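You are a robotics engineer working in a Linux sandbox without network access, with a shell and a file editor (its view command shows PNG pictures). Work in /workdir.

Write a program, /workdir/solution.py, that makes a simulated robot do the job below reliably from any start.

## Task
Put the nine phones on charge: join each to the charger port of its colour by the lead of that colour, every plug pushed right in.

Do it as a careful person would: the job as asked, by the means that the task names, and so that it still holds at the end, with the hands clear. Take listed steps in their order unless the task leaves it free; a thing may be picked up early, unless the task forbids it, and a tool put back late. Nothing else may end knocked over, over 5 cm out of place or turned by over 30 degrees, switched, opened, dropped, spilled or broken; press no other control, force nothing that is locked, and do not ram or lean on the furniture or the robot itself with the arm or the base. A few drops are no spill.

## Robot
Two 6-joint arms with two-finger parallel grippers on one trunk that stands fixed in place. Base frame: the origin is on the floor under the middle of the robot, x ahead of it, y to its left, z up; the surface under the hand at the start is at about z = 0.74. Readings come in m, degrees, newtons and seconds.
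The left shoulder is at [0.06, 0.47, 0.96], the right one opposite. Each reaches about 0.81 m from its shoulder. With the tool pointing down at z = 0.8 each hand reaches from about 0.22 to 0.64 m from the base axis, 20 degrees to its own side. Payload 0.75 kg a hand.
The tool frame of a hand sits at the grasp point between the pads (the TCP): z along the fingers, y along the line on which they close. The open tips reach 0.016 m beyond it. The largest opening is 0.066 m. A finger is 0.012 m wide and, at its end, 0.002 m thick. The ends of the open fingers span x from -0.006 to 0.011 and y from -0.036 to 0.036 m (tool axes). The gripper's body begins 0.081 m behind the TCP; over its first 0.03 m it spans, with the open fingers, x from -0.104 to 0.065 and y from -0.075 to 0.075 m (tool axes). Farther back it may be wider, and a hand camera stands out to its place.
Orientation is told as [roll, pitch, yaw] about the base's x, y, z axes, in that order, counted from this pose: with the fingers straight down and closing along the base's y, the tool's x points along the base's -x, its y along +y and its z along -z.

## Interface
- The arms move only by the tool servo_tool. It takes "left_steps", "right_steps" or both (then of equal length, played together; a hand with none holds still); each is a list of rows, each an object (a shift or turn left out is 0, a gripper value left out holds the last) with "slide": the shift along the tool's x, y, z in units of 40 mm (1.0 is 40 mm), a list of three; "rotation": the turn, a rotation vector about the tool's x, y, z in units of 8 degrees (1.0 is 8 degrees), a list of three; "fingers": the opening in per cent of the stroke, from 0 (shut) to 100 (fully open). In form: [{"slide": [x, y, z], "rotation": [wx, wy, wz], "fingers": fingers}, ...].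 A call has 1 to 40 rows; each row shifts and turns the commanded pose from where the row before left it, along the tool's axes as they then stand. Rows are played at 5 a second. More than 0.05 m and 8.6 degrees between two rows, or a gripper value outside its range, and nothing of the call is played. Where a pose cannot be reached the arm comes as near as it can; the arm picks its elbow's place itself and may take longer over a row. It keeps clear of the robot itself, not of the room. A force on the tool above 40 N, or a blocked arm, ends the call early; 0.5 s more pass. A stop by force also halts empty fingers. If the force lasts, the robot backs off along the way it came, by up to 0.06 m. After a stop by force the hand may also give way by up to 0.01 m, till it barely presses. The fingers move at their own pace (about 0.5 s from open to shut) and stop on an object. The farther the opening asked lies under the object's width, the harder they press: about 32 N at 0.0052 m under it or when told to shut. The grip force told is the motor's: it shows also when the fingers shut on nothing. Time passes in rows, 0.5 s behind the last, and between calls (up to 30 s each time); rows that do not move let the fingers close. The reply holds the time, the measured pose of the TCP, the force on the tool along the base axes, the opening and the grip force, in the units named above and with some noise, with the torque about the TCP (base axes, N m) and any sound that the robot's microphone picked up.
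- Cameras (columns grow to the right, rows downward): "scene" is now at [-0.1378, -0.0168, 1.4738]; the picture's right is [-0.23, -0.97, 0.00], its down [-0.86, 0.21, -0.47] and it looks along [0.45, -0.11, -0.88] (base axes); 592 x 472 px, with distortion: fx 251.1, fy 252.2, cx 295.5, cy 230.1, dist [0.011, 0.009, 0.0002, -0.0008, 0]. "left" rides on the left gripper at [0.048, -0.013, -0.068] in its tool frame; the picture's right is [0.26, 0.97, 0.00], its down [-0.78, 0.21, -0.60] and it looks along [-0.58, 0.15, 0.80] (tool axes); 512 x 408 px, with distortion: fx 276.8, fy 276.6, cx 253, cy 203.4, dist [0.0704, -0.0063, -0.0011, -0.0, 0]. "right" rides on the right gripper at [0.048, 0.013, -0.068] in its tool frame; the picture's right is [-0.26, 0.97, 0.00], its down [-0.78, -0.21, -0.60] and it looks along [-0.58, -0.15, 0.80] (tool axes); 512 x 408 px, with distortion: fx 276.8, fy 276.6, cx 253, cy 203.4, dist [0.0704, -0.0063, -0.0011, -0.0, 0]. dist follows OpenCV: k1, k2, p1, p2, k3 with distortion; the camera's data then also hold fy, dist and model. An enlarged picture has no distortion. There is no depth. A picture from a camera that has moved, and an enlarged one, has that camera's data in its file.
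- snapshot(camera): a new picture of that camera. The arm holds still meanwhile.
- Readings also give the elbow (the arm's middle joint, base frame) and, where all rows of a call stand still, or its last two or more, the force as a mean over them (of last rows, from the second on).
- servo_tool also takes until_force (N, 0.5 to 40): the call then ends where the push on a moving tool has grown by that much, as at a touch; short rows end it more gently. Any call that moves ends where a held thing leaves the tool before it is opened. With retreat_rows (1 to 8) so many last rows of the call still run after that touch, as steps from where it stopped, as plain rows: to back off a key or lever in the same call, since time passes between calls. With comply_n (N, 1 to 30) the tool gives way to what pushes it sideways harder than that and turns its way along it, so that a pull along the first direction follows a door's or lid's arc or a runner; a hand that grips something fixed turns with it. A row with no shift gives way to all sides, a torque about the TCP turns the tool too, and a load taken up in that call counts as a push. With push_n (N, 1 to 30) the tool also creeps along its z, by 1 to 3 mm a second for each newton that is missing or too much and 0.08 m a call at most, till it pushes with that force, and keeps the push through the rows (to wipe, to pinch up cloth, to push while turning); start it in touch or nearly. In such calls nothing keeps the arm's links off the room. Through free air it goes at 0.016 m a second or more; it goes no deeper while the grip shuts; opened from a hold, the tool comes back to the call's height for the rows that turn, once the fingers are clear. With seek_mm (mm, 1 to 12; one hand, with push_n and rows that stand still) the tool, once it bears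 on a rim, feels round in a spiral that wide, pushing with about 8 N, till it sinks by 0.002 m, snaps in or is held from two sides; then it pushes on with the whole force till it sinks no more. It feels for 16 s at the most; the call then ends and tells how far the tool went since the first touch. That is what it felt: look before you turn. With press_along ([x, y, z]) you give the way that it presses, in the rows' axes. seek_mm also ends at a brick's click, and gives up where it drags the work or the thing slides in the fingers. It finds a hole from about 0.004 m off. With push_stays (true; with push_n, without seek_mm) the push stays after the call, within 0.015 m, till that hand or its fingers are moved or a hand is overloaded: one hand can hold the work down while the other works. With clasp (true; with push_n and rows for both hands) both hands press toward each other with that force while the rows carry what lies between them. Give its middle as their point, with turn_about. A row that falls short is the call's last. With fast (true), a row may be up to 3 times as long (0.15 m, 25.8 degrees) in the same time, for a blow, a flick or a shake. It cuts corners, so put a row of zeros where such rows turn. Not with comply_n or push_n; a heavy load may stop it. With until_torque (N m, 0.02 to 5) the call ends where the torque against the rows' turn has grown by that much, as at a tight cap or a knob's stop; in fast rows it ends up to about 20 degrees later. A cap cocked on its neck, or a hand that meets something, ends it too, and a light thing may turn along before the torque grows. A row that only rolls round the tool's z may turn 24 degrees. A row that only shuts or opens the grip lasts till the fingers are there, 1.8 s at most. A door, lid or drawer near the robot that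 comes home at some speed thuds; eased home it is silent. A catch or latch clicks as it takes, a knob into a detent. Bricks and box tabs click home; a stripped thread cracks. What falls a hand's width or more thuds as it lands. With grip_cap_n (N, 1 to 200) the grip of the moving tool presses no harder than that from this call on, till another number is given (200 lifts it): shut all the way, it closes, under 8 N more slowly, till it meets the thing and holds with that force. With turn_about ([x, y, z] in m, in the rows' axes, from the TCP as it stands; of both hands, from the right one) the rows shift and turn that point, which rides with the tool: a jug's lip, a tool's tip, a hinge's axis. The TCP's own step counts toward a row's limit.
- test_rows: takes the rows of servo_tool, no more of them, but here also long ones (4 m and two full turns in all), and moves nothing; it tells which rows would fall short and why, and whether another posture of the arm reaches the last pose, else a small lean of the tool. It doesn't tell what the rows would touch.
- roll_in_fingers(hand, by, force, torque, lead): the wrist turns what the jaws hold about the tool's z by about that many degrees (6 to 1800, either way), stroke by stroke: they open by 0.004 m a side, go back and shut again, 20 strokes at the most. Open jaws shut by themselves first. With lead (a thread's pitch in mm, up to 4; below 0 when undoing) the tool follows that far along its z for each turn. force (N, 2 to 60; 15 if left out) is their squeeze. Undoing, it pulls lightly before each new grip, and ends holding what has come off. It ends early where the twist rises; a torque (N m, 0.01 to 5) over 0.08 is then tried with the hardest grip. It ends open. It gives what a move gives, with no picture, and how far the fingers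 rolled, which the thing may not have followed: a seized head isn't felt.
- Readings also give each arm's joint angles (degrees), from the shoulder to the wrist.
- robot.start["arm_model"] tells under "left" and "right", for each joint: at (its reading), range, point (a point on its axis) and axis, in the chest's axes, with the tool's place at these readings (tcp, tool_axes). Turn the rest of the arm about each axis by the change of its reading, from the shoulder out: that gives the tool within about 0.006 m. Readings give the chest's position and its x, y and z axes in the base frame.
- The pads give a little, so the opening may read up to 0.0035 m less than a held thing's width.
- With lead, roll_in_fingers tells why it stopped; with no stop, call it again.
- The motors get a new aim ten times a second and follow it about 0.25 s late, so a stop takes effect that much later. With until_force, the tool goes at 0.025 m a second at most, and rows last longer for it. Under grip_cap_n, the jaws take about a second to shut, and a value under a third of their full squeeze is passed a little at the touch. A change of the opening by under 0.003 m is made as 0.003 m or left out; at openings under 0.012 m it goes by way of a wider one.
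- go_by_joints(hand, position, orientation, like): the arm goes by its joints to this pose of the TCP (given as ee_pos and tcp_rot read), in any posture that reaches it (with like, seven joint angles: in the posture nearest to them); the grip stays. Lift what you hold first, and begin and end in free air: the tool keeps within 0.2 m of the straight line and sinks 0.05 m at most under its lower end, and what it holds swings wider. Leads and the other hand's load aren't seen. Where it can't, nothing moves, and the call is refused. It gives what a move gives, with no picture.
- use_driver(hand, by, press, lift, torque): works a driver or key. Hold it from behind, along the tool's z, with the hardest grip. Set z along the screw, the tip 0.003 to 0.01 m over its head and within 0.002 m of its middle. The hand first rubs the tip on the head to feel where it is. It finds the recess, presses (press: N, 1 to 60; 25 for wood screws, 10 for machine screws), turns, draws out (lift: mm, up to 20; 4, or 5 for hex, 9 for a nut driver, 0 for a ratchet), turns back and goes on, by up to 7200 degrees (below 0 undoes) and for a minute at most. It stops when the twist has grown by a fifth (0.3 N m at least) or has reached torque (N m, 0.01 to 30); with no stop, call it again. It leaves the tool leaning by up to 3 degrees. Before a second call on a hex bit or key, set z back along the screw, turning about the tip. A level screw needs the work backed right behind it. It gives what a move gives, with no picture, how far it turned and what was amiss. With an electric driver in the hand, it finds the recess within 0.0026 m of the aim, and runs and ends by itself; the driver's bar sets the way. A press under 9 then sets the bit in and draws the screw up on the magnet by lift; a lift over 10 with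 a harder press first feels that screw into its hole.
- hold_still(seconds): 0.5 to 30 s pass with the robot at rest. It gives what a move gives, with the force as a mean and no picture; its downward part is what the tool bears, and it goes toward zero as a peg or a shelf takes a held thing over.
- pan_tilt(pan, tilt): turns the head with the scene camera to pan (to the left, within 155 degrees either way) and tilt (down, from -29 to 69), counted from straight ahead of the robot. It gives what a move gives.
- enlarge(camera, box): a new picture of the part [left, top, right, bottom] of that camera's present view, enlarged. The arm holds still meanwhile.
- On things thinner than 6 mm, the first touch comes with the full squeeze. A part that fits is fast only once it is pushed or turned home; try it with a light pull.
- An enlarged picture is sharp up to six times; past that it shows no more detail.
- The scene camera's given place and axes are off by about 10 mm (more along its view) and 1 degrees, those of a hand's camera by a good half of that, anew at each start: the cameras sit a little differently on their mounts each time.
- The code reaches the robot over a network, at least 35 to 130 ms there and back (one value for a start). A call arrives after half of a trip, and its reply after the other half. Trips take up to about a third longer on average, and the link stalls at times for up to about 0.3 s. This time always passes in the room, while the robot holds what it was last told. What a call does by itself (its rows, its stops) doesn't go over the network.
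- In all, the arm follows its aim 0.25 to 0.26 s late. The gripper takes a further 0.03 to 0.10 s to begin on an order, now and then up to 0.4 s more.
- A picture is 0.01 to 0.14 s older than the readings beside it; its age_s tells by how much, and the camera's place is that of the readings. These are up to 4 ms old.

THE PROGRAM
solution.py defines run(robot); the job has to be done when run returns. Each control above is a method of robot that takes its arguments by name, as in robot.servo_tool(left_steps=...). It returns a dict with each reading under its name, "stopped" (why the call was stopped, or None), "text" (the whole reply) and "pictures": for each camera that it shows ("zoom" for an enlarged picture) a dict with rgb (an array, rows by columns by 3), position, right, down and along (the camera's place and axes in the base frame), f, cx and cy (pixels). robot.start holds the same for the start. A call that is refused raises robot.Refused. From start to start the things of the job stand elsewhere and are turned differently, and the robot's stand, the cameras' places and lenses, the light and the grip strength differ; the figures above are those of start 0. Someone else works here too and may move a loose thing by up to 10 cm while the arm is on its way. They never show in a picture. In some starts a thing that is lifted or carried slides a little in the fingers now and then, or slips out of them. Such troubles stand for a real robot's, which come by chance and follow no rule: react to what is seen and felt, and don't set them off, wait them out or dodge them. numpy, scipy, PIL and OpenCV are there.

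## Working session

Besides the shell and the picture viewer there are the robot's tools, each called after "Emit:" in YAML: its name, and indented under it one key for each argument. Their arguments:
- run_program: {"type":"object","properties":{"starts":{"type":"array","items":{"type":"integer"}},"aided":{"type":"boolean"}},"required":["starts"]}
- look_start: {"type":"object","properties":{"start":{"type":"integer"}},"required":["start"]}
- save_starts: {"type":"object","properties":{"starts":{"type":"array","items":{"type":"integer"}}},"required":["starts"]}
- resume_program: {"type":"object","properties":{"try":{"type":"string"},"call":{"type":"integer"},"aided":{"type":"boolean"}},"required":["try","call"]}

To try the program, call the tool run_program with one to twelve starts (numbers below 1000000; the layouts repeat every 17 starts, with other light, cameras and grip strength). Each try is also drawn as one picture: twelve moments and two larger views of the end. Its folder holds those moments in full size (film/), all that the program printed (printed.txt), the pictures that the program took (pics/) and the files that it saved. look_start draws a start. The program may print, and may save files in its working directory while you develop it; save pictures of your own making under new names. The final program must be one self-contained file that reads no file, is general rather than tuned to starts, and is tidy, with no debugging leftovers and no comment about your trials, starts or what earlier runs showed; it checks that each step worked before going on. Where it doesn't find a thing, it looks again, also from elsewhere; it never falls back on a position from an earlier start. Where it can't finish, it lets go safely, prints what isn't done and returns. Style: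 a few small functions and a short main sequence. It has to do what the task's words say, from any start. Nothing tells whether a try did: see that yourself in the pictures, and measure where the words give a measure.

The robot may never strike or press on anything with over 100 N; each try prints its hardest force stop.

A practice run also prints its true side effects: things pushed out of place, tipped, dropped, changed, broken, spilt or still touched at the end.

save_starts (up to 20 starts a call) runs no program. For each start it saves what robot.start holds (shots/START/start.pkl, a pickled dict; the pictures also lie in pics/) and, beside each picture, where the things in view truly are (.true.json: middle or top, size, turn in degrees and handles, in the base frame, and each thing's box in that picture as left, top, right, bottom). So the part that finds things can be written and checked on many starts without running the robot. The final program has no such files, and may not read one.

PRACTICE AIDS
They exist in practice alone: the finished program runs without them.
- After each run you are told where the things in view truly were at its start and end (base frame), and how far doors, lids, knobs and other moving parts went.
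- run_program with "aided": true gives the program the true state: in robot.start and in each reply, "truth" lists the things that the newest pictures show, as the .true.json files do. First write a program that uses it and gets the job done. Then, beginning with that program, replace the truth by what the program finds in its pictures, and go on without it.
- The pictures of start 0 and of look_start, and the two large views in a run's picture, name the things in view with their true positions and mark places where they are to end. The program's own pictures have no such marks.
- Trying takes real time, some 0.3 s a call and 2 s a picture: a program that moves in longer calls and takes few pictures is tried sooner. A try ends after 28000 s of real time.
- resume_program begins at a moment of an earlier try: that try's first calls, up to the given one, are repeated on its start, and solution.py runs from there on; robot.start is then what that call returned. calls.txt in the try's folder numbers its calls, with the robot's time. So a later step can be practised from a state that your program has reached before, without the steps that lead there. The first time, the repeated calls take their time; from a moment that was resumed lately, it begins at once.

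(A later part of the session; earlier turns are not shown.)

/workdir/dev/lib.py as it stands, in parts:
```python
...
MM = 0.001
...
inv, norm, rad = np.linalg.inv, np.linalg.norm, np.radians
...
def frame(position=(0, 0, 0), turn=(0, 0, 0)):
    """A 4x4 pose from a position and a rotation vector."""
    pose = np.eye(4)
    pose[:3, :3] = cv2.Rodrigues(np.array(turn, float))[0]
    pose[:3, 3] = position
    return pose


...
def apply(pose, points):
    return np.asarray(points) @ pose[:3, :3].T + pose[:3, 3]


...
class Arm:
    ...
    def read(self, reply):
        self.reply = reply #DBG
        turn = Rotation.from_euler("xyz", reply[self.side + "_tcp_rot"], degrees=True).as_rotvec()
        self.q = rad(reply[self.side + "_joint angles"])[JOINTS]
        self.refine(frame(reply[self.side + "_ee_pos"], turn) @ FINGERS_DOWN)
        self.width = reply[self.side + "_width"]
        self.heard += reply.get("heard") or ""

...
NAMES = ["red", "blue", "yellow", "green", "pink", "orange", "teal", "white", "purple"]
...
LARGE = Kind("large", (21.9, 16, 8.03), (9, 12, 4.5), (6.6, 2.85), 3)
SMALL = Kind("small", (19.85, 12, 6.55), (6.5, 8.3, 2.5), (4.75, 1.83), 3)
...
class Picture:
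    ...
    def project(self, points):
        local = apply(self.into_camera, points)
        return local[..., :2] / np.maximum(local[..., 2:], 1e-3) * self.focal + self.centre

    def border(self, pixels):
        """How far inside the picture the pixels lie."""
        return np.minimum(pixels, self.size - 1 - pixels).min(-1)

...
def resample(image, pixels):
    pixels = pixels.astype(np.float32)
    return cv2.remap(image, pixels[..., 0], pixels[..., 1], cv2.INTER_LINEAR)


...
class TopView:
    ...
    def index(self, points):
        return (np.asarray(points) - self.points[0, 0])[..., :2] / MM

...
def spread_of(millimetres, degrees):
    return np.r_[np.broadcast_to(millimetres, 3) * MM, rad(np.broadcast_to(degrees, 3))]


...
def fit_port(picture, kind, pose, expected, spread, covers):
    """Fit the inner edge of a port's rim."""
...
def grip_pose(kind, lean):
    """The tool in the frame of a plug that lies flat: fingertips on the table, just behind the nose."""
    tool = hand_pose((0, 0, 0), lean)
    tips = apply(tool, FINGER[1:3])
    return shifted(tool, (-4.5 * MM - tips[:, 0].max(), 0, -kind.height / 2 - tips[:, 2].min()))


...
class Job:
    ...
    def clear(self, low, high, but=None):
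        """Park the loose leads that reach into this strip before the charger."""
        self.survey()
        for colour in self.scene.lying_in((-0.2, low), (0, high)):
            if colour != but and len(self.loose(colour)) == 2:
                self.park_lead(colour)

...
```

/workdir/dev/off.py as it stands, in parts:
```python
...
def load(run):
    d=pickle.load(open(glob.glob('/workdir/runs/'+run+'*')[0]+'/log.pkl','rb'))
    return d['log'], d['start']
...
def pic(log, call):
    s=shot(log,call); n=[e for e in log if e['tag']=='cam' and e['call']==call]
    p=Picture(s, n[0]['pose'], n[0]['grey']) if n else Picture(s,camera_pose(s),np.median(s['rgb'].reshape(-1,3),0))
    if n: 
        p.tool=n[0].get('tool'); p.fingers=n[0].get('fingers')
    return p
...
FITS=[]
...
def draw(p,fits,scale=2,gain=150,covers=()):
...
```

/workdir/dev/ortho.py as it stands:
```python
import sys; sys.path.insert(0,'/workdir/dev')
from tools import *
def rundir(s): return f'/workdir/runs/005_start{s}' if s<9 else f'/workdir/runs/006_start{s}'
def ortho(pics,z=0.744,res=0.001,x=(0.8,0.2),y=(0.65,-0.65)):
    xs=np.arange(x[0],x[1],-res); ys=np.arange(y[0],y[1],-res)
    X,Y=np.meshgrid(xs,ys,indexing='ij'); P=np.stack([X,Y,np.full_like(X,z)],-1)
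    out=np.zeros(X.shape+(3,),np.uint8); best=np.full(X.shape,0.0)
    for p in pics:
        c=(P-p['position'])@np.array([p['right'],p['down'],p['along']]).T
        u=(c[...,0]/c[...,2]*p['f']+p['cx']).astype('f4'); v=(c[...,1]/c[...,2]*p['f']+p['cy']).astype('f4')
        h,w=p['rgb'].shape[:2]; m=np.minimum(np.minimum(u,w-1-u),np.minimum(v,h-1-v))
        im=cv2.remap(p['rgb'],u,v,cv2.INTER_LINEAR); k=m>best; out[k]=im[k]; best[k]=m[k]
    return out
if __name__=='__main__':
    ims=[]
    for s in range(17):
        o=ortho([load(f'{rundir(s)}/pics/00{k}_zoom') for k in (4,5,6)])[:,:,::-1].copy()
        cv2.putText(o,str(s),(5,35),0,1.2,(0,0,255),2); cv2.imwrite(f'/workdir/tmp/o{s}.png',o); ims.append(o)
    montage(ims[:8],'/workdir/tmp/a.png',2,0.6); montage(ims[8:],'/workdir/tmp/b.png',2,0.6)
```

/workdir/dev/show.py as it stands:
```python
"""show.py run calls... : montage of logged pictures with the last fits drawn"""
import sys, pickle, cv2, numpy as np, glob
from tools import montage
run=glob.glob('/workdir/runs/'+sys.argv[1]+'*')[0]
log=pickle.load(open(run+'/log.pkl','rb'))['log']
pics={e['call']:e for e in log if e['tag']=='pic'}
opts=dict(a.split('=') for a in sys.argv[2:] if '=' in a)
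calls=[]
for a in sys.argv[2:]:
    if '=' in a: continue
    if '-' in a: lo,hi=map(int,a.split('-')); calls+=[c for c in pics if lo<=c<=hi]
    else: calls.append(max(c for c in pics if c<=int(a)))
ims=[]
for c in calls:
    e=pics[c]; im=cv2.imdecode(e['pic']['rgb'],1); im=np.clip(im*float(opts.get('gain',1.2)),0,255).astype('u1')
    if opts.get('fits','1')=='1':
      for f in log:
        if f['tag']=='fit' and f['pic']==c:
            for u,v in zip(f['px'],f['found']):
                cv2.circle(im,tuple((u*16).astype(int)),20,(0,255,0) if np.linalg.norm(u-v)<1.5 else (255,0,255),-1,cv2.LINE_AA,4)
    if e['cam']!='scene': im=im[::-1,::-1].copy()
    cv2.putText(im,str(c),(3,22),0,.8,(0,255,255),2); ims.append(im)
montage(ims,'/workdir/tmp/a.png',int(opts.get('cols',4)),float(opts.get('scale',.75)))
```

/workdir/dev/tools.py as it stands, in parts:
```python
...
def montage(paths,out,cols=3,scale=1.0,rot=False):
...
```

View /workdir/tmp/a.png

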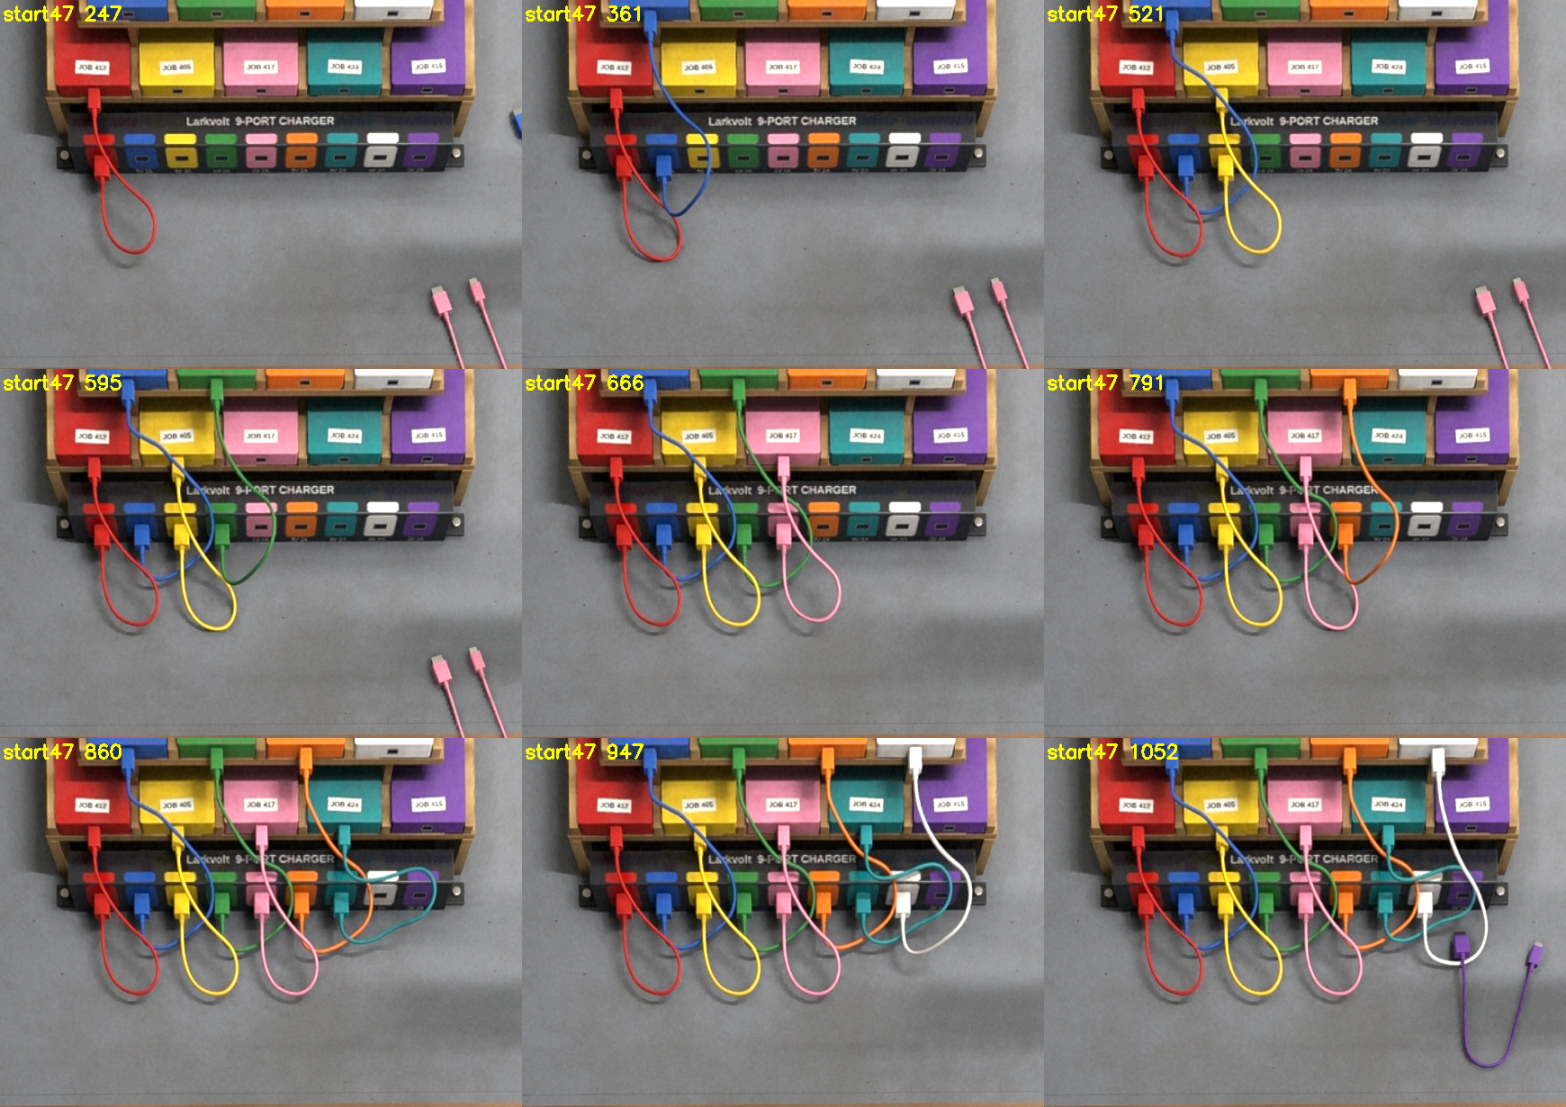

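```bash
cd /workdir
grep -h TRIAL runs/022_start{35,42}/log.txt | sed 's/  */ /g' | cut -c1-170; grep -hE "press|relaxed|seated" runs/022_start42/log.txt | cut -c1-120; diff <(cat old/src_021/h_job.py) /dev/null | cut -c3- | sed -n 1,30p
```

```text
93 TRIAL (0, 0) None d [0.55 2.27 2.53 2.73] y [2.18 2. 2.12 1.92] z [ 0.19 0.17 0.06 -0.03] 
108 TRIAL (1, 0) None d [0.7 2.33 2.94 3.98] y [1.44 2.12 2.33 2.14] z [ 0.08 0.07 0.17 -0.08] 
123 TRIAL (-1, 0) None d [1.62 1.79 1.78 1.99] y [-0.57 -0.15 -0.03 0.27] z [ 0.03 -0.16 -0.19 -0.29] 
138 TRIAL (0, 1) None d [0.3 2.03 2.71 3.68] y [0.33 0.51 1.06 1.64] z [ 0.19 0.49 -0.17 0.61] 
153 TRIAL (0, -1) None d [0.35 2.16 3.07 3.96] y [1.64 1.91 1.81 1.71] z [-0.15 -0.29 -0.3 -0.06] 
181 TRIAL (2, 0) (5, 0.0025, 2) d [1.03 1.7 1.69 1.9 2. 2.21] y [2.38 3.34 3.52 2.54 2.64 2.59] z [-0.23 0.06 -0.07 -0.04 -0.23 -0.23] 
198 TRIAL (-2, 0) (5, 0.0025, 2) d [0.42 1.64 2.76 2.73 2.84 3.69] y [-0.51 -1.01 0.03 -0.02 0.12 0.28] z [-0.15 -0.34 -0.25 -0.41 -0.41 0.07] 
215 TRIAL (0, 2) (5, 0.0025, 2) d [1.46 2.13 2.61 2.63 2.82 3.75] y [-0.3 0.29 0.72 1.02 1.15 1.25] z [ 1.65 0.16 0.19 1.22 -0.09 0.54] 
232 TRIAL (0, -2) (5, 0.0025, 2) d [1.05 1.66 2.55 2.73 2.85 3.78] y [1.93 2.66 2.32 2.28 2.57 2.1 ] z [-0.52 -0.63 -0.76 -0.71 -0.79 -0.55] 
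249 TRIAL (2, 2) (5, 0.0025, 2) d [1.16 1.53 1.62 2.38 2.58 3.46] y [2.51 3.13 3.32 1.52 1.39 1.24] z [ 2.24 2.26 2.22 1.36 -0.03 0.1 ] 
277 TRIAL (2, 0) (5, 0.0025, 0) d [0.81 1.93 1.93 2.3 2.51 4.03] y [2.08 2.83 3.03 2.55 2.78 2.05] z [-0.58 -0.38 -0.49 -0.46 -0.54 -0.54] 
294 TRIAL (-2, 0) (5, 0.0025, 0) d [1.68 2.01 1.81 1.67 1.56 1.76] y [-1.44 -1.08 -0.44 -1.08 -0.87 -0.77] z [-0.6 -0.36 -0.45 0.17 -0.34 -0.54] 
311 TRIAL (0, 2) (5, 0.0025, 0) d [1.07 2.03 2.02 2.61 2.82 4.17] y [0.42 0.8 1.07 0.8 0.99 0.69] z [2.26 1.95 1.93 0.21 0.12 1.07] 
328 TRIAL (0, -2) (5, 0.0025, 0) d [0.96 2.07 3.08 3.16 3.37 4.4 ] y [1.54 2.12 2.31 2.39 2.51 2. ] z [-0.2 -0.23 -0.43 -0.08 -0.57 -0.43] 
345 TRIAL (2, 2) (5, 0.0025, 0) d [1.67 2.06 1.95 1.91 1.91 1.9 ] y [2.68 3.17 3.21 3.28 3.33 3.46] z [2.33 2.3 2.08 2.1 1.7 1.48] 
87 TRIAL (0, 0) None d [0.78 2.19 3.19 5.33] y [ 0.23 -0.01 -0.09 0.21] z [ 0.06 0.05 -0.19 0.04] 
102 TRIAL (1, 0) None d [1.38 2.58 3.58 4.51] y [1.92 1.61 1.63 1.22] z [-0.28 -0.3 -0.41 0.07] 
117 TRIAL (-1, 0) None d [0.57 2.11 2.9 4.64] y [-0.22 -0.92 -0.09 0.57] z [0.52 0.88 0.04 0.76] 
132 TRIAL (0, 1) None d [0.96 2.49 3.09 4.82] y [0.43 0.73 0.95 0.99] z [-0.1 -0.13 -0.2 0.33] 
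147 TRIAL (0, -1) None d [1.39 2.5 3.6 5.12] y [1.52 1.8 1.39 1. ] z [-0.29 -0.33 -0.57 -0.61] 
175 TRIAL (2, 0) (5, 0.0025, 2) d [0.11 0.2 0.2 0.1 0.19 0.39] y [2.39 2.37 2.51 2.83 2.76 2.76] z [-1.4 -1.46 -1.4 -1.37 -1.44 -1.65] 
192 TRIAL (-2, 0) (5, 0.0025, 2) d [-0.09 0.1 0.09 -0.05 0.05 0.05] y [-1.52 -1.49 -1.43 -1.67 -1.51 -1.51] z [-0.56 -0.84 -0.89 -2.39 -2.55 -2.65] 
209 TRIAL (0, 2) (5, 0.0025, 2) d [-0.67 1.49 1.47 1.76 2.57 3.09] y [0.36 0.39 0.51 0.48 0.61 0.82] z [0.32 1.71 1.31 0.89 0.59 0.81] 
226 TRIAL (0, -2) (5, 0.0025, 2) d [-0.07 -0.18 -0.08 -0.18 -0.08 -0.09] y [0.08 0.94 1.01 0.78 0.74 0.76] z [-3.45 -3.86 -3.93 -3.9 -3.91 -4.13] 
243 TRIAL (2, 2) (5, 0.0025, 2) d [0.05 1.05 1.55 2.17 2.46 3.06] y [1.31 0.91 0.78 0.71 0.64 0.43] z [0.69 0.48 0.31 0.62 0.24 0.04] 
271 TRIAL (2, 0) (5, 0.0025, 0) d [1.5 2.6 2.69 2.36 2.46 2.46] y [2.33 2.14 2.16 1.96 1.97 1.98] z [-0.22 -0.64 -0.8 -1.54 -1.65 -1.75] 
288 TRIAL (-2, 0) (5, 0.0025, 0) d [0.78 2.49 2.99 3.51 3.6 4.53] y [-1.66 -1.39 -1.11 -0.88 -0.86 -0.39] z [-0.35 -0.59 -0.67 -0.36 -0.33 0.14] 
305 TRIAL (0, 2) (5, 0.0025, 0) d [1.1 2.63 4.25 5.04 5.12 5.54] y [0.41 0.62 0.32 0.18 0.24 0.09] z [0.81 1.58 1.71 0.69 0.23 0.73] 
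322 TRIAL (0, -2) (5, 0.0025, 0) d [1.23 2.34 2.23 2.11 2.2 2.3 ] y [-0.8 -0.04 0.09 0.37 0.4 0.41] z [-2.06 -1.87 -2.03 -3.38 -3.45 -3.56] 
339 TRIAL (2, 2) (5, 0.0025, 0) d [1.86 2.35 2.34 2.33 2.43 2.52] y [2.33 2.3 2.48 2.47 2.54 2.53] z [1.96 1.69 1.42 1.19 0.91 0.77] 
362    press 5 [ 2.05  0.93 -0.06] [-11.7, -2.5, 2.2] 
363    press 10 [ 3.47  0.68 -0.03] [-16.2, -3.9, 3.6] 
364    press 14 [ 4.78  0.42 -0.33] [-20.2, -3.9, 3.9] 
365    press 18 [8.16 0.29 1.14] [-22.8, -4.8, 1.8] snap
366    relaxed [ 7.84 -0.27  0.93] snap
369    seated 0.99 [-0.83 -0.22 -0.76  0.11  0.03 -0.06]
408    press 5 [ 2.57 -1.4  -0.49] [-10.2, -2.8, 0.7] 
409    press 10 [ 4.1  -0.39 -0.75] [-14.9, -4.1, -1.8] 
410    press 14 [ 5.58 -0.21 -0.8 ] [-18.9, -3.4, -2.9] 
411    press 18 [ 6.99 -0.14 -0.91] [-25.5, -5.0, -0.4] 
412    press 22 [10.66 -0.07 -0.44] [-20.3, -2.5, -7.1] snap
413    relaxed [10.97 -0.22 -0.26] snap
416    seated 0.9 [-0.54 -0.36 -0.43  0.    0.41 -0.1 ]
203d0


# ---------------------------------------------------------------- the job

FRONT = 0.25   # half the width of the strip before the charger, which the joined leads need
# Where a lead's large plug may be laid down: before the charger, or on either side of the station.
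SPOTS = [(x * MM, y * MM) for x in range(-90, 241, 30) for y in range(-495, 541, 15) if x < -40 or not -285 < y < 330]


def in_front(x, y):
    return -FRONT - 0.03 < y < FRONT + 0.06


class Job:
    def __init__(self, robot):
        self.left, self.right = self.hands = [Hand(robot, side) for side in ("left", "right")]
        self.seated, self.known, self.snags = set(), {}, {}
        for hand in self.hands:
            hand.park()
            hand.anchor(hand.goal)
        self.scene = Scene(robot)

    def calibrate(self, hand):
        self.clear_hands()
        hand.find_fingers(self.scene.station)
        hand.calibrate(self.scene.station)

    def clear_hands(self, working=None):
        for hand in self.hands:
```

```bash
cd /workdir; sed -n 30,175p old/src_021/h_job.py; cat dev/mock.py; cat dev/a15.py
```

```text
            if hand is not working:
                hand.park()

    def survey(self):
        self.clear_hands()
        self.scene.survey(self.seated)

    def loose(self, colour):
        return [kind for kind in (LARGE, SMALL) if (colour, kind) not in self.seated]

    def locate(self, colour):
        """Where the loose plugs of a lead lie."""
        self.survey()
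        plugs = self.scene.plugs(colour, self.loose(colour))
        say('locate', NAMES[colour], {k.name: (p[:2, 3] * 1e3, round(np.degrees(heading_of(p)))) for k, p in plugs.items()}) #DBG
        if not plugs:
            raise Trouble("the %s lead is not in view" % NAMES[colour])
        return plugs

    def table_grips(self, kind, place):
        return {**self.left.table_grips(kind, place), **self.right.table_grips(kind, place)}

    def port_grips(self, colour, kind):
        return {**self.left.port_grips(colour, kind), **self.right.port_grips(colour, kind)}

    def spot_grips(self, x, y):
        key = round(x / MM), round(y / MM)
            self.known[key] = {grip: cost for grip, cost in self.table_grips(LARGE, lying(LARGE, x, y)).items()
                               if grip[0].strain(grip[0].station @ lying(LARGE, x, y) @ grip_pose(LARGE, grip[1])) < 1}

    def handles(self, colour, plugs):
        """For each plug of a lead, what each grip on it costs."""
        return {kind: {grip: cost + self.scene.hemmed(colour, kind, plug) + 3 * self.snags.get((colour, kind), 0)
                       for grip, cost in self.table_grips(kind, plug).items()} for kind, plug in plugs.items()}

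    def pick(self, colour, kind, place, grips, wanted):
        hand, _ = cheapest(common(grips, wanted))
        self.clear_hands(hand)
        self.snags[colour, kind] = self.snags.get((colour, kind), 0) + 1
        hand.pick(colour, kind, place, wanted)
        self.snags[colour, kind] = 0
        return hand

    def way_on(self, colour, x, y, wanted, parking):
        """What it costs to go on from a lead whose large plug lies here."""
        grips = self.spot_grips(x, y)
        takers = {hand for hand, _ in wanted} | ({self.right} if parking else set())
        if not any(hand in takers for hand, _ in grips):
            return 30
        return min(common(grips, wanted).values(), default=4 if parking else 12) + 12 * (parking and in_front(x, y))

    def plan_relay(self, colour, plugs, parking):
        """The plug by which to take a lead, and where to lay its large plug."""
        handles, wanted = self.handles(colour, plugs), self.port_grips(colour, LARGE)
        taken = min([port_place(*plug)[1, 3] - 0.06 for plug in self.seated], default=1)
        best = np.inf, None
        for least, x, y in sorted((self.scene.crowding(colour, x, y) + abs(x + 0.06) * 2 + abs(y) * 2, x, y) for x, y in SPOTS):
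            if least > best[0]:
                break
            if not (in_front(x, y) and y > taken):
                for kind, grips in handles.items():
                    ways = common(grips, self.spot_grips(x, y - SPAN * (kind is SMALL)))
                    if ways:
                        cost = least + min(ways.values()) + (kind is SMALL) + self.way_on(colour, x, y, wanted, parking)
                        best = min(best, (cost, kind, x, y - SPAN * (kind is SMALL)), key=lambda option: option[0])
        if best[1] is None:
            raise Trouble("no hand can take the %s lead" % NAMES[colour])
        say('relay', NAMES[colour], parking, round(best[0], 1), best[1].name, best[2:]) #DBG
        return best[1:]

    def relay(self, colour, plugs, parking):
        """Lay a lead somewhere better."""
        kind, x, y = self.plan_relay(colour, plugs, parking)
        hand = self.pick(colour, kind, plugs[kind], self.handles(colour, plugs)[kind], self.spot_grips(x, y))
        hand.carry(lying(kind, x, y))
        hand.check_grip(colour)
        hand.set_down(lying(kind, x, y))

    def is_parked(self, colour, plugs):
        """Whether a lead lies out of the way, and needs no handing over from left to right any more."""
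        takers = {hand for hand, _ in self.port_grips(colour, LARGE)} | {self.right}
        return (colour not in self.scene.lying_in((-0.26, -FRONT + 0.03), (0, FRONT - 0.03))
                and any(hand in takers for grips in self.handles(colour, plugs).values() for hand, _ in grips))

    def park_lead(self, colour):
        for _ in range(4):
            plugs = self.locate(colour)
            if self.is_parked(colour, plugs):
                return
            self.relay(colour, plugs, True)

    def clear(self, low, high, but=None):
        """Park the loose leads that reach into this strip before the charger."""
        self.survey()
        for colour in self.scene.lying_in((-0.2, low), (0, high)):
            if colour != but and (colour, LARGE) not in self.seated:
                self.park_lead(colour)

    def sort_leads(self):
        """While the middle is free, pass to the right hand the leads whose ports only it can reach."""
        middle = -self.right.station[1, 3]
        self.clear(middle - 0.09, middle + 0.05)
        for colour in range(9):
            if not self.left.port_grips(colour, LARGE):
                plugs = self.scene.plugs(colour, self.loose(colour))
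                if not any(self.right.table_grips(kind, plug) for kind, plug in plugs.items()):
                    self.park_lead(colour)

    def plug_large(self, colour):
        port, wanted = port_place(colour, LARGE), self.port_grips(colour, LARGE)
        self.clear(port[1, 3] - 0.085, port[1, 3] + 0.02, colour)
        for _ in range(4):
            plugs = self.locate(colour)
            grips = self.handles(colour, plugs).get(LARGE, {})
            if min(common(grips, wanted).values(), default=np.inf) < 6:
                hand = self.pick(colour, LARGE, plugs[LARGE], grips, wanted)
                hand.carry(port @ frame(-0.035 * X))
                hand.insert(colour)
                self.seated.add((colour, LARGE))
                return
            self.relay(colour, plugs, False)
        raise Trouble("the %s lead cannot be brought to its port" % NAMES[colour])

    def plug_small(self, colour, look):
        port, wanted = port_place(colour, SMALL), self.port_grips(colour, SMALL)
        home = lying(SMALL, -0.025, port[1, 3] - SPAN)
        place = self.locate(colour)[SMALL] if look else home
        grips = self.table_grips(SMALL, place)
        if not common(grips, wanted):
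            hand = self.pick(colour, SMALL, place, grips, self.table_grips(SMALL, home))
            hand.move(hand.eased(shifted(hand.pose, 0.05 * Z)), shifted(hand.station @ home @ inv(hand.held), 0.05 * Z), step=0.02)
            hand.set_down(home)
            place, grips = home, self.table_grips(SMALL, home)
        hand = self.pick(colour, SMALL, place, grips, wanted)
        before = hand.pose_for(hand.station @ port, (-0.035, 0, 0.005))
        hand.move(hand.at_height(shifted(hand.pose, -0.005 * X), before[2, 3]), before, step=0.025)
        hand.insert(colour)
        self.seated.add((colour, SMALL))

    def join(self, colour):
        fresh = (colour, LARGE) not in self.seated
        say('=== JOIN', NAMES[colour], self.left.reply['time'], self.right.reply['time']) #DBG
        if fresh:
            self.plug_large(colour)
"""kinematic mock of the whole job on the saved surveys"""
import sys, pickle, json, time
import lib; from lib import *
from tools import load
from ortho import rundir
np.set_printoptions(precision=2,suppress=True,linewidth=200)
VERB='-v' in sys.argv
def test(s, seed=0):
    rng=np.random.default_rng(s+100*seed); out=[]
    lib.say=lambda *a: (out.append(' '.join(map(str,a))), VERB and print(*a))
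    start=pickle.load(open(f'/workdir/shots/{s}/start.pkl','rb'))
    class R: Refused=KeyError
    R.start=start
    shots=[load(f'{rundir(s)}/pics/00{k}_zoom') for k in (4,5,6)]
    c=Camera(None,'scene',shots[1]); c.balance(Picture(shots[1],camera_pose(shots[1]),c.grey),grid(np.arange(.3,.42,.004),np.arange(-.2,.2,.004),TABLE))
    S=Scene.__new__(Scene); S.tiles=lambda: [Picture(p,camera_pose(p),c.grey) for p in shots]
    S.station=find_station(S.tiles(),(.3,-.5),(.7,.5))[1]; S.survey(set())
    P={k:S.plugs(k,[LARGE,SMALL]) for k in range(9)}
    truth={t['name']:t for t in json.load(open(f'/workdir/shots/{s}/pics/000_scene.true.json'))['things']}
    d=np.median([np.array(truth[NAMES[k]+' large plug']['centre'])-apply(S.station@P[k][LARGE],LARGE.middle) for k in range(9) if NAMES[k]+' large plug' in truth and LARGE in P[k]],0)
    station=frame(S.station[:3,3]+d*[1,1,0])
    S.survey=lambda seated: None; S.plugs=lambda k,kinds: {a:b for a,b in P[k].items() if a in kinds}
    st=dict(t=0,room=1,relays=0,ins=[])
    def play(self,path,opening=None):
        st['t']+=.2*len(self.rows(path))+.65
        for q in path:
            T=self.chain.forward(q-self.lead(0))[0]
            r=min(clearance(apply(inv(self.station)@T,GRIPPER[np.abs(GRIPPER[:,1])>.02]),STATION),clearance(apply(T,GRIPPER),FOOT)) if self.station is not None else 1
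            if r<st['room']: st['room']=r; st['where']=out[-1:] 
        self.aim=path[-1]; self.q=self.goal
        if opening is not None: self.width=opening if opening else st['kind'].width-.0012
    Hand.play=play; Hand.learn=lambda *a:None; Hand.anchor=lambda *a:None
    Hand.fingers=lambda self,o:(play(self,[self.aim]*5,o))
    Hand.look=lambda *a:None
    def spot(self,colour,kind,guess): st['kind']=kind; st['colour']=colour; return self.station@P[colour][kind]
    Hand.spot=spot; lib.fit_plug=lambda pic,c,k,pose,*a,**kw:(pose,1)
    Hand.sight_port=lambda self,c,port,*a: (port,apply(self.pose,(.05,0,-.07)))
    def paint(k,x,y):
        S.leads[S.leads==k]=-1; m=np.zeros(S.leads.shape,np.uint8)
        pts=S.view.index([[x+.005,y,0],[x-.135,y,0],[x-.135,y+.045,0],[x+.005,y+.045,0]])[:,::-1].astype(np.int32)
        cv2.polylines(m,[pts],False,1,4); S.leads[m>0]=k
    def set_down(self,place,old=SETDOWN):
        kind,k=self.kind,st['colour']; old(self,place); st['relays']+=1
        x,y=place[:2,3]
        if (k,SMALL) in J.seated: P[k][LARGE]=place; return
        y-=SPAN*(kind is LARGE); P[k]={LARGE:lying(LARGE,x,y+SPAN),SMALL:lying(SMALL,x,y)}; paint(k,x,y)
    Hand.set_down=set_down
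    def press(self,port):
        for f in FORCES[:5]: self.push(self.pose_for(port,.008*X),X,f)
        k=st['colour']; y=port_place(k,LARGE)[1,3]
        lean=np.degrees(np.arctan2(self.pose[0,2],-self.pose[2,2])); st['ins'].append('%s%d'%(self.side[0],round(lean)))
        if self.kind is SMALL: P[k][LARGE]=lying(LARGE,-.02,y+SPAN)@frame(turn=.2*Z)
        S.leads[S.leads==k]=-1
        return True
    Hand.press=press
    J=Job.__new__(Job); J.left,J.right=J.hands=[Hand(R,x) for x in ('left','right')]
    J.seated,J.known,J.snags,J.scene=set(),{},{},S
    for h in J.hands: h.station=station.copy(); h.chain.offsets=rad(rng.normal(size=6)*[.4,.4,.4,3,1.5,2.5]); h.park()
    t0=time.time()
    J.attempt(J.sort_leads)
    for k in reversed(range(9)): J.attempt(J.join,k)
    print(s,station[:2,3],'seated',len(J.seated),'relays',st['relays'],'t %d cpu %d room %.0f'%(st['t'],time.time()-t0,st['room']*1e3),' '.join(st['ins']))
    print('    ',' | '.join(o[6:] for o in out if o.startswith('relay')), [o for o in out if 'TROUB' in o][:3], st['where'] if st['room']<.003 else '')
SETDOWN=Hand.set_down
for s in [int(a) for a in sys.argv[1:] if a[0]!='-'] or range(17): test(s)
"""offline: find_port on the insertion pictures, against the logged fit"""
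from off import *
import re
for run in ('021_start47','021_start38','021_start35','021_start42'):
    log,start=load(run); L=open(glob.glob('/workdir/runs/'+run+'*')[0]+'/log.txt').read().split('\n')
    fits={e['pic']:e for e in log if e['tag']=='fit'}
    res=[]; prev=''
    for l in L:
        w=l.split()
        if len(w)<2: continue
        if 'JOIN' in l: colour=NAMES.index(w[3])
        if w[1]=='held': kind=SMALL if float(w[-1])<.013 else LARGE
        if w[1]=='port' and prev=='held' and len(res)<40:
            c=int(w[0]); p=pic(log,c); nose=np.array(re.findall(r'\[([^\]]*)\]',l)[1].split(),float)*MM
            lean=np.degrees(np.arctan2(p.tool[0,2],-p.tool[2,2]))
            plug=p.tool@inv(grip_pose(kind,lean)); port=frame(apply(plug,kind.nose*X)-nose)
            m=find_port(p,colour,kind,port,.01); s=find_port.score
            if m is None: res.append((c,w[2],w[3],s,None)); continue
            b=port.copy(); b[:3,3]=m
            f,sh=fit_port(p,kind,b,b,spread_of((1.5,5,5),(1.5,.4,.4)),p.fingers)
            res.append((c,w[2],w[3],s,sh,(f-b)[1:3,3]*1e3))
        prev=w[1]
    print(run,len(res),'old found',sum(r[1]=='True' for r in res),'new',sum(r[4] is not None for r in res),'min score',np.percentile([r[3] for r in res],[0,10,50]))
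    print([ (r[0],round(float(r[3]),2),r[4] and round(float(r[4]),2),r[5:]) for r in res if r[4] is None or r[4]<.7 or norm(r[5])>.7])
```

```bash
cd /workdir; grep -E "port |held|crossed" runs/022_start35/log.txt | sed 's/  */ /g' | cut -c1-130 | head -24; cat dev/off.py; cd dev; python show.py 022_start35 $(grep -E " port " ../runs/022_start35/log.txt | head -8 | awk '{print $1}') cols=4 scale=0.75 gain=1.5
```

```text
72 held 0.82 [ 0.25 -0.16 2.31 0.18 0.98 -0.15] 0.0108
73 port False 0.0 [0. 0. 0. 0. 0. 0.] nose [-23.88 40.61 2.43]
75 held 0.92 [-0.74 -0.5 -0.06 0.13 0.15 0.18] 0.0108
76 port False 0.0 [0. 0. 0. 0. 0. 0.] nose [-41.88 38.56 1.44]
78 held 0.97 [-0.41 -0.24 -0. 0. -0.39 -0. ] 0.0108
79 port False 0.0 [0. 0. 0. 0. 0. 0.] nose [-25.31 -37.34 8.3 ]
81 port False 0.63 [ 1.78 -0.02 0.48 -0.03 -0.03 0. ] nose [-22.44 5.22 -2.02]
81 crossed [ 0.46 0.2 1.02 -0.03 -0.03 0. ] [array([ 1.32, -0.23, -0.55])]
85 port False 1.0 [ 0.04 1.08 -0.09 -0.01 -0.02 0. ] nose [-9.88 -0.47 -0.14]
88 port False 1.0 [-0.01 -0.05 -0.1 -0. -0. 0. ] nose [-2.58 -0.32 -0.48]
100 port False 0.65 [ 0.03 0.01 0.07 -0.01 -0.03 0. ] nose [-10.4 1.92 0.3 ]
103 port False 0.71 [-0.01 0. -0.23 0. -0. -0. ] nose [-3.35 0.33 -0.45]
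115 port False 0.71 [ 0.04 -0. 0.35 -0. -0.02 0. ] nose [-10.11 -0.16 -0.24]
118 port False 0.75 [-0. -0. -0.02 -0. -0. 0. ] nose [-2.27 -1.26 0.09]
130 port False 0.62 [ 0.01 0. 0.16 0. 0. -0. ] nose [-9.24 0.66 0.86]
133 port False 0.78 [-0.01 -0. -0.2 -0. -0. 0. ] nose [-3.21 -0.24 0.31]
145 port False 1.0 [ 0.04 0.71 -0.06 -0. -0.03 0. ] nose [-10.72 -0.33 -1.11]
148 port False 1.0 [-0. 0.12 -0.08 -0. -0. 0. ] nose [-2.4 -0.27 -0.96]
158 held 0.78 [-0.23 -0.29 -0.34 0.03 -0.2 0.03] 0.0108
159 port False 0.0 [0. 0. 0. 0. 0. 0.] nose [-22.92 38.79 0.06]
161 held 0.85 [-0.48 -0.51 -0.15 0.09 -0.11 -0.04] 0.0108
162 port False 0.0 [0. 0. 0. 0. 0. 0.] nose [-40.77 37.81 4.06]
164 held 0.85 [-0.68 -0.47 -0.31 -0.13 -0.04 0.16] 0.0108
165 port False 0.0 [0. 0. 0. 0. 0. 0.] nose [-25.8 -37.85 9.05]
import sys, pickle, glob, cv2, numpy as np
import lib; from lib import *
np.set_printoptions(precision=2, suppress=True, linewidth=200)
U = np.array([1e3, 1e3, 1e3, 57.3, 57.3, 57.3])
def load(run):
    d=pickle.load(open(glob.glob('/workdir/runs/'+run+'*')[0]+'/log.pkl','rb'))
    return d['log'], d['start']
def shot(log, call):
    e=[e for e in log if e['tag']=='pic' and e['call']==call][0]
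    s=dict(e['pic']); s['rgb']=cv2.imdecode(s['rgb'],1)[:,:,::-1]; return s
def pic(log, call):
    s=shot(log,call); n=[e for e in log if e['tag']=='cam' and e['call']==call]
    p=Picture(s, n[0]['pose'], n[0]['grey']) if n else Picture(s,camera_pose(s),np.median(s['rgb'].reshape(-1,3),0))
    if n: 
        p.tool=n[0].get('tool'); p.fingers=n[0].get('fingers')
    return p
def save(rgb,name='/workdir/tmp/a.png',scale=1):
    cv2.imwrite(name, cv2.resize(np.clip(rgb*110,0,255).astype('u1')[...,::-1],None,fx=scale,fy=scale,interpolation=cv2.INTER_NEAREST))
FITS=[]
def _note(tag,**k):
    if tag=='fit': FITS.append(k)
lib.note=_note
def draw(p,fits,scale=2,gain=150,covers=()):
    im=cv2.resize(np.clip(np.maximum(p.rgb[...,::-1],0)**.7*gain,0,255).astype('u1'),None,fx=scale,fy=scale,interpolation=cv2.INTER_CUBIC)
    T=lambda u: tuple((((u+.5)*scale-.5)*16).astype(int))
    for c in covers: cv2.polylines(im,[cv2.convexHull((p.project(c)*scale).astype('i4'))],True,(255,255,0),1)
    for f in fits:
        for u,v in zip(f['px'],f['found']):
            cv2.circle(im,T(u),18,(0,255,0),-1,cv2.LINE_AA,4); cv2.line(im,T(u),T(u+(v-u)*8),(255,0,255),1,cv2.LINE_AA,4)
    return im[::-1,::-1].copy()
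```

View /workdir/tmp/a.png

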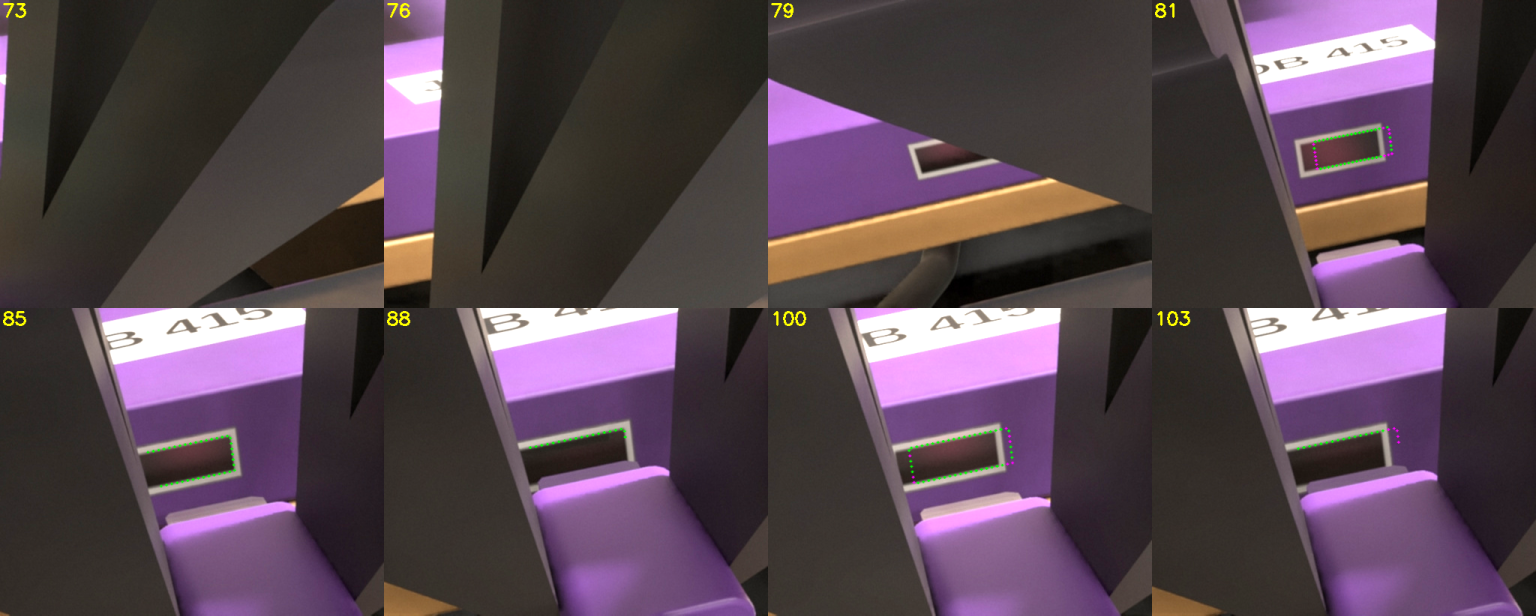

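```bash
cd /workdir/dev; cat > a18.py <<'E'
"""offline: edge-template port finder on the insertion pictures"""
from off import *
import re, time
from tools import montage
def find2(picture, kind, port, reach, covers):
    cell, margin = 0.25 * MM, 32
    steps = np.arange(-margin - int(reach / cell), margin + int(reach / cell) + 1) * cell
    points = apply(port, steps[None, :, None] * Y + steps[:, None, None] * Z)
    pixels = picture.project(points)
    hidden = np.zeros(picture.rgb.shape[:2], np.uint8)
    for cover in covers:
        cv2.fillConvexPoly(hidden, cv2.convexHull(picture.project(cover).round().astype(np.int32)), 1)
    shown = (picture.border(pixels) > 0) & (resample(hidden, pixels) == 0)
    patch = cv2.GaussianBlur(np.log(resample(picture.rgb.min(2), pixels) + 0.15), (0, 0), 1)
    half, score = (kind.port[::-1] / cell).round().astype(int), 0
    for axis in (0, 1):
        rise = (np.roll(patch, -1, axis) - np.roll(patch, 1, axis)).clip(-0.4, 0.4) / 0.4 * shown
        side = cv2.blur(rise, (2 * half[1] - 1, 1) if axis == 0 else (1, 2 * half[0] - 1))
        score = score + (np.roll(side, -half[axis], axis) - np.roll(side, half[axis], axis)) / 4
    score, points = score[margin:-margin, margin:-margin], points[margin:-margin, margin:-margin]
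    best = points[np.unravel_index(score.argmax(), score.shape)]
    find2.second = score[norm(points - best, axis=2) > 2.5 * MM].max()
    return score.max(), best
ims=[]
for run in ('021_start47','021_start38','021_start35','021_start42','022_start35','022_start42'):
    log,start=load(run); L=open(glob.glob('/workdir/runs/'+run+'*')[0]+'/log.txt').read().split('\n')
    res=[]; colour=8; seen={}
    for l in L:
        w=l.split()
        if len(w)<2: continue
        if 'JOIN' in l: colour=NAMES.index(w[3])
        if w[1]=='held': kind=SMALL if float(w[-1])<.013 else LARGE
        if w[1]=='port':
            nose=np.array(re.findall(r'\[([^\]]*)\]',l)[1].split(),float)*MM
            key=colour,kind,round(nose[0]/.008); seen[key]=seen.get(key,0)+1
            if seen[key]>2 or abs(nose[1])>.02: continue
            c=int(w[0]); p=pic(log,c)
            lean=np.degrees(np.arctan2(p.tool[0,2],-p.tool[2,2]))
            plug=p.tool@inv(grip_pose(kind,lean)); port=frame(apply(plug,kind.nose*X)-nose)
            cov=p.fingers+[apply(plug,kind.body),apply(plug,kind.metal)]
            s,m=find2(p,kind,port,.01,cov)
            b=port.copy(); b[:3,3]=m
            FITS.clear(); f,sh=fit_port(p,kind,b,b,spread_of((1.5,5,5),(1.5,.4,.4)),cov)
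            res.append((c,-nose[0]*1e3,s,find2.second,sh,norm((f-b)[1:3,3])*1e3))
            if (sh<.7 or s<find2.second+.1) and nose[0]<-.007 and len(ims)<24:
                im=draw(p,FITS,1); cv2.putText(im,'%s %d %.2f %.2f %.2f'%(run[-2:],c,s,find2.second,sh),(3,22),0,.8,(0,255,255),2); ims.append(im)
    r=np.array(res)
    for lo,hi in ((15,50),(7,15),(0,7)):
        k=r[(r[:,1]>lo)&(r[:,1]<=hi)]
        if len(k): print(run,lo,len(k),'score',np.percentile(k[:,2],[0,10,50]),'lead',np.percentile(k[:,2]-k[:,3],[0,10,50]),'share',np.percentile(k[:,4],[0,10,50]),'moved',np.percentile(k[:,5],[50,90,100]))
if ims: montage(ims,'/workdir/tmp/a.png',5,.6)
E
python a18.py
```

```text
021_start47 15 26 score [0.73 0.96 1.  ] lead [0.32 0.34 0.5 ] share [0.66 0.87 0.93] moved [0.34 0.54 0.88]
021_start47 7 23 score [0.63 0.74 1.  ] lead [0.27 0.4  0.5 ] share [0.67 0.87 0.97] moved [0.4  0.64 1.37]
021_start47 0 23 score [0.37 0.5  0.68] lead [0.01 0.04 0.19] share [0.   0.65 0.97] moved [0.31 0.78 1.11]
021_start38 15 39 score [0.23 0.65 1.  ] lead [0.   0.14 0.49] share [0.42 0.76 0.93] moved [0.21 0.33 0.71]
021_start38 7 28 score [0.39 0.45 0.61] lead [0.03 0.09 0.22] share [0.37 0.66 0.94] moved [0.22 0.51 0.7 ]
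021_start38 0 28 score [0.3  0.39 0.48] lead [0.01 0.02 0.09] share [0.33 0.38 0.51] moved [0.24 0.51 1.17]
021_start35 15 24 score [0.17 0.99 1.  ] lead [0.01 0.41 0.56] share [0.45 0.92 0.94] moved [0.18 0.37 0.49]
021_start35 7 23 score [0.6  0.67 0.73] lead [0.05 0.15 0.38] share [0.48 0.89 0.97] moved [0.26 0.36 0.52]
021_start35 0 21 score [0.39 0.51 0.66] lead [0.   0.09 0.17] share [0.43 0.45 0.97] moved [0.26 0.56 0.83]
021_start42 15 19 score [0.31 0.57 1.  ] lead [0.01 0.25 0.53] share [0.23 0.33 0.92] moved [0.29 0.46 0.64]
021_start42 7 17 score [0.68 0.7  0.92] lead [0.12 0.29 0.45] share [0.57 0.8  0.92] moved [0.36 0.6  0.82]
021_start42 0 17 score [0.49 0.52 0.6 ] lead [0.   0.05 0.14] share [0.29 0.48 0.87] moved [0.25 0.47 0.56]
022_start35 7 2 score [0.7  0.72 0.77] lead [0.18 0.19 0.24] share [1. 1. 1.] moved [0.04 0.05 0.05]
022_start35 0 2 score [0.55 0.55 0.55] lead [0.1  0.11 0.12] share [0.43 0.43 0.44] moved [0.24 0.27 0.28]
022_start42 15 1 score [1. 1. 1.] lead [0.49 0.49 0.49] share [1. 1. 1.] moved [0.19 0.19 0.19]
022_start42 7 3 score [0.81 0.82 0.86] lead [0.3  0.31 0.37] share [1. 1. 1.] moved [0.44 1.05 1.2 ]
022_start42 0 3 score [0.51 0.53 0.61] lead [0.07 0.07 0.07] share [0.91 0.93 1.  ] moved [0.26 0.37 0.39]
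```

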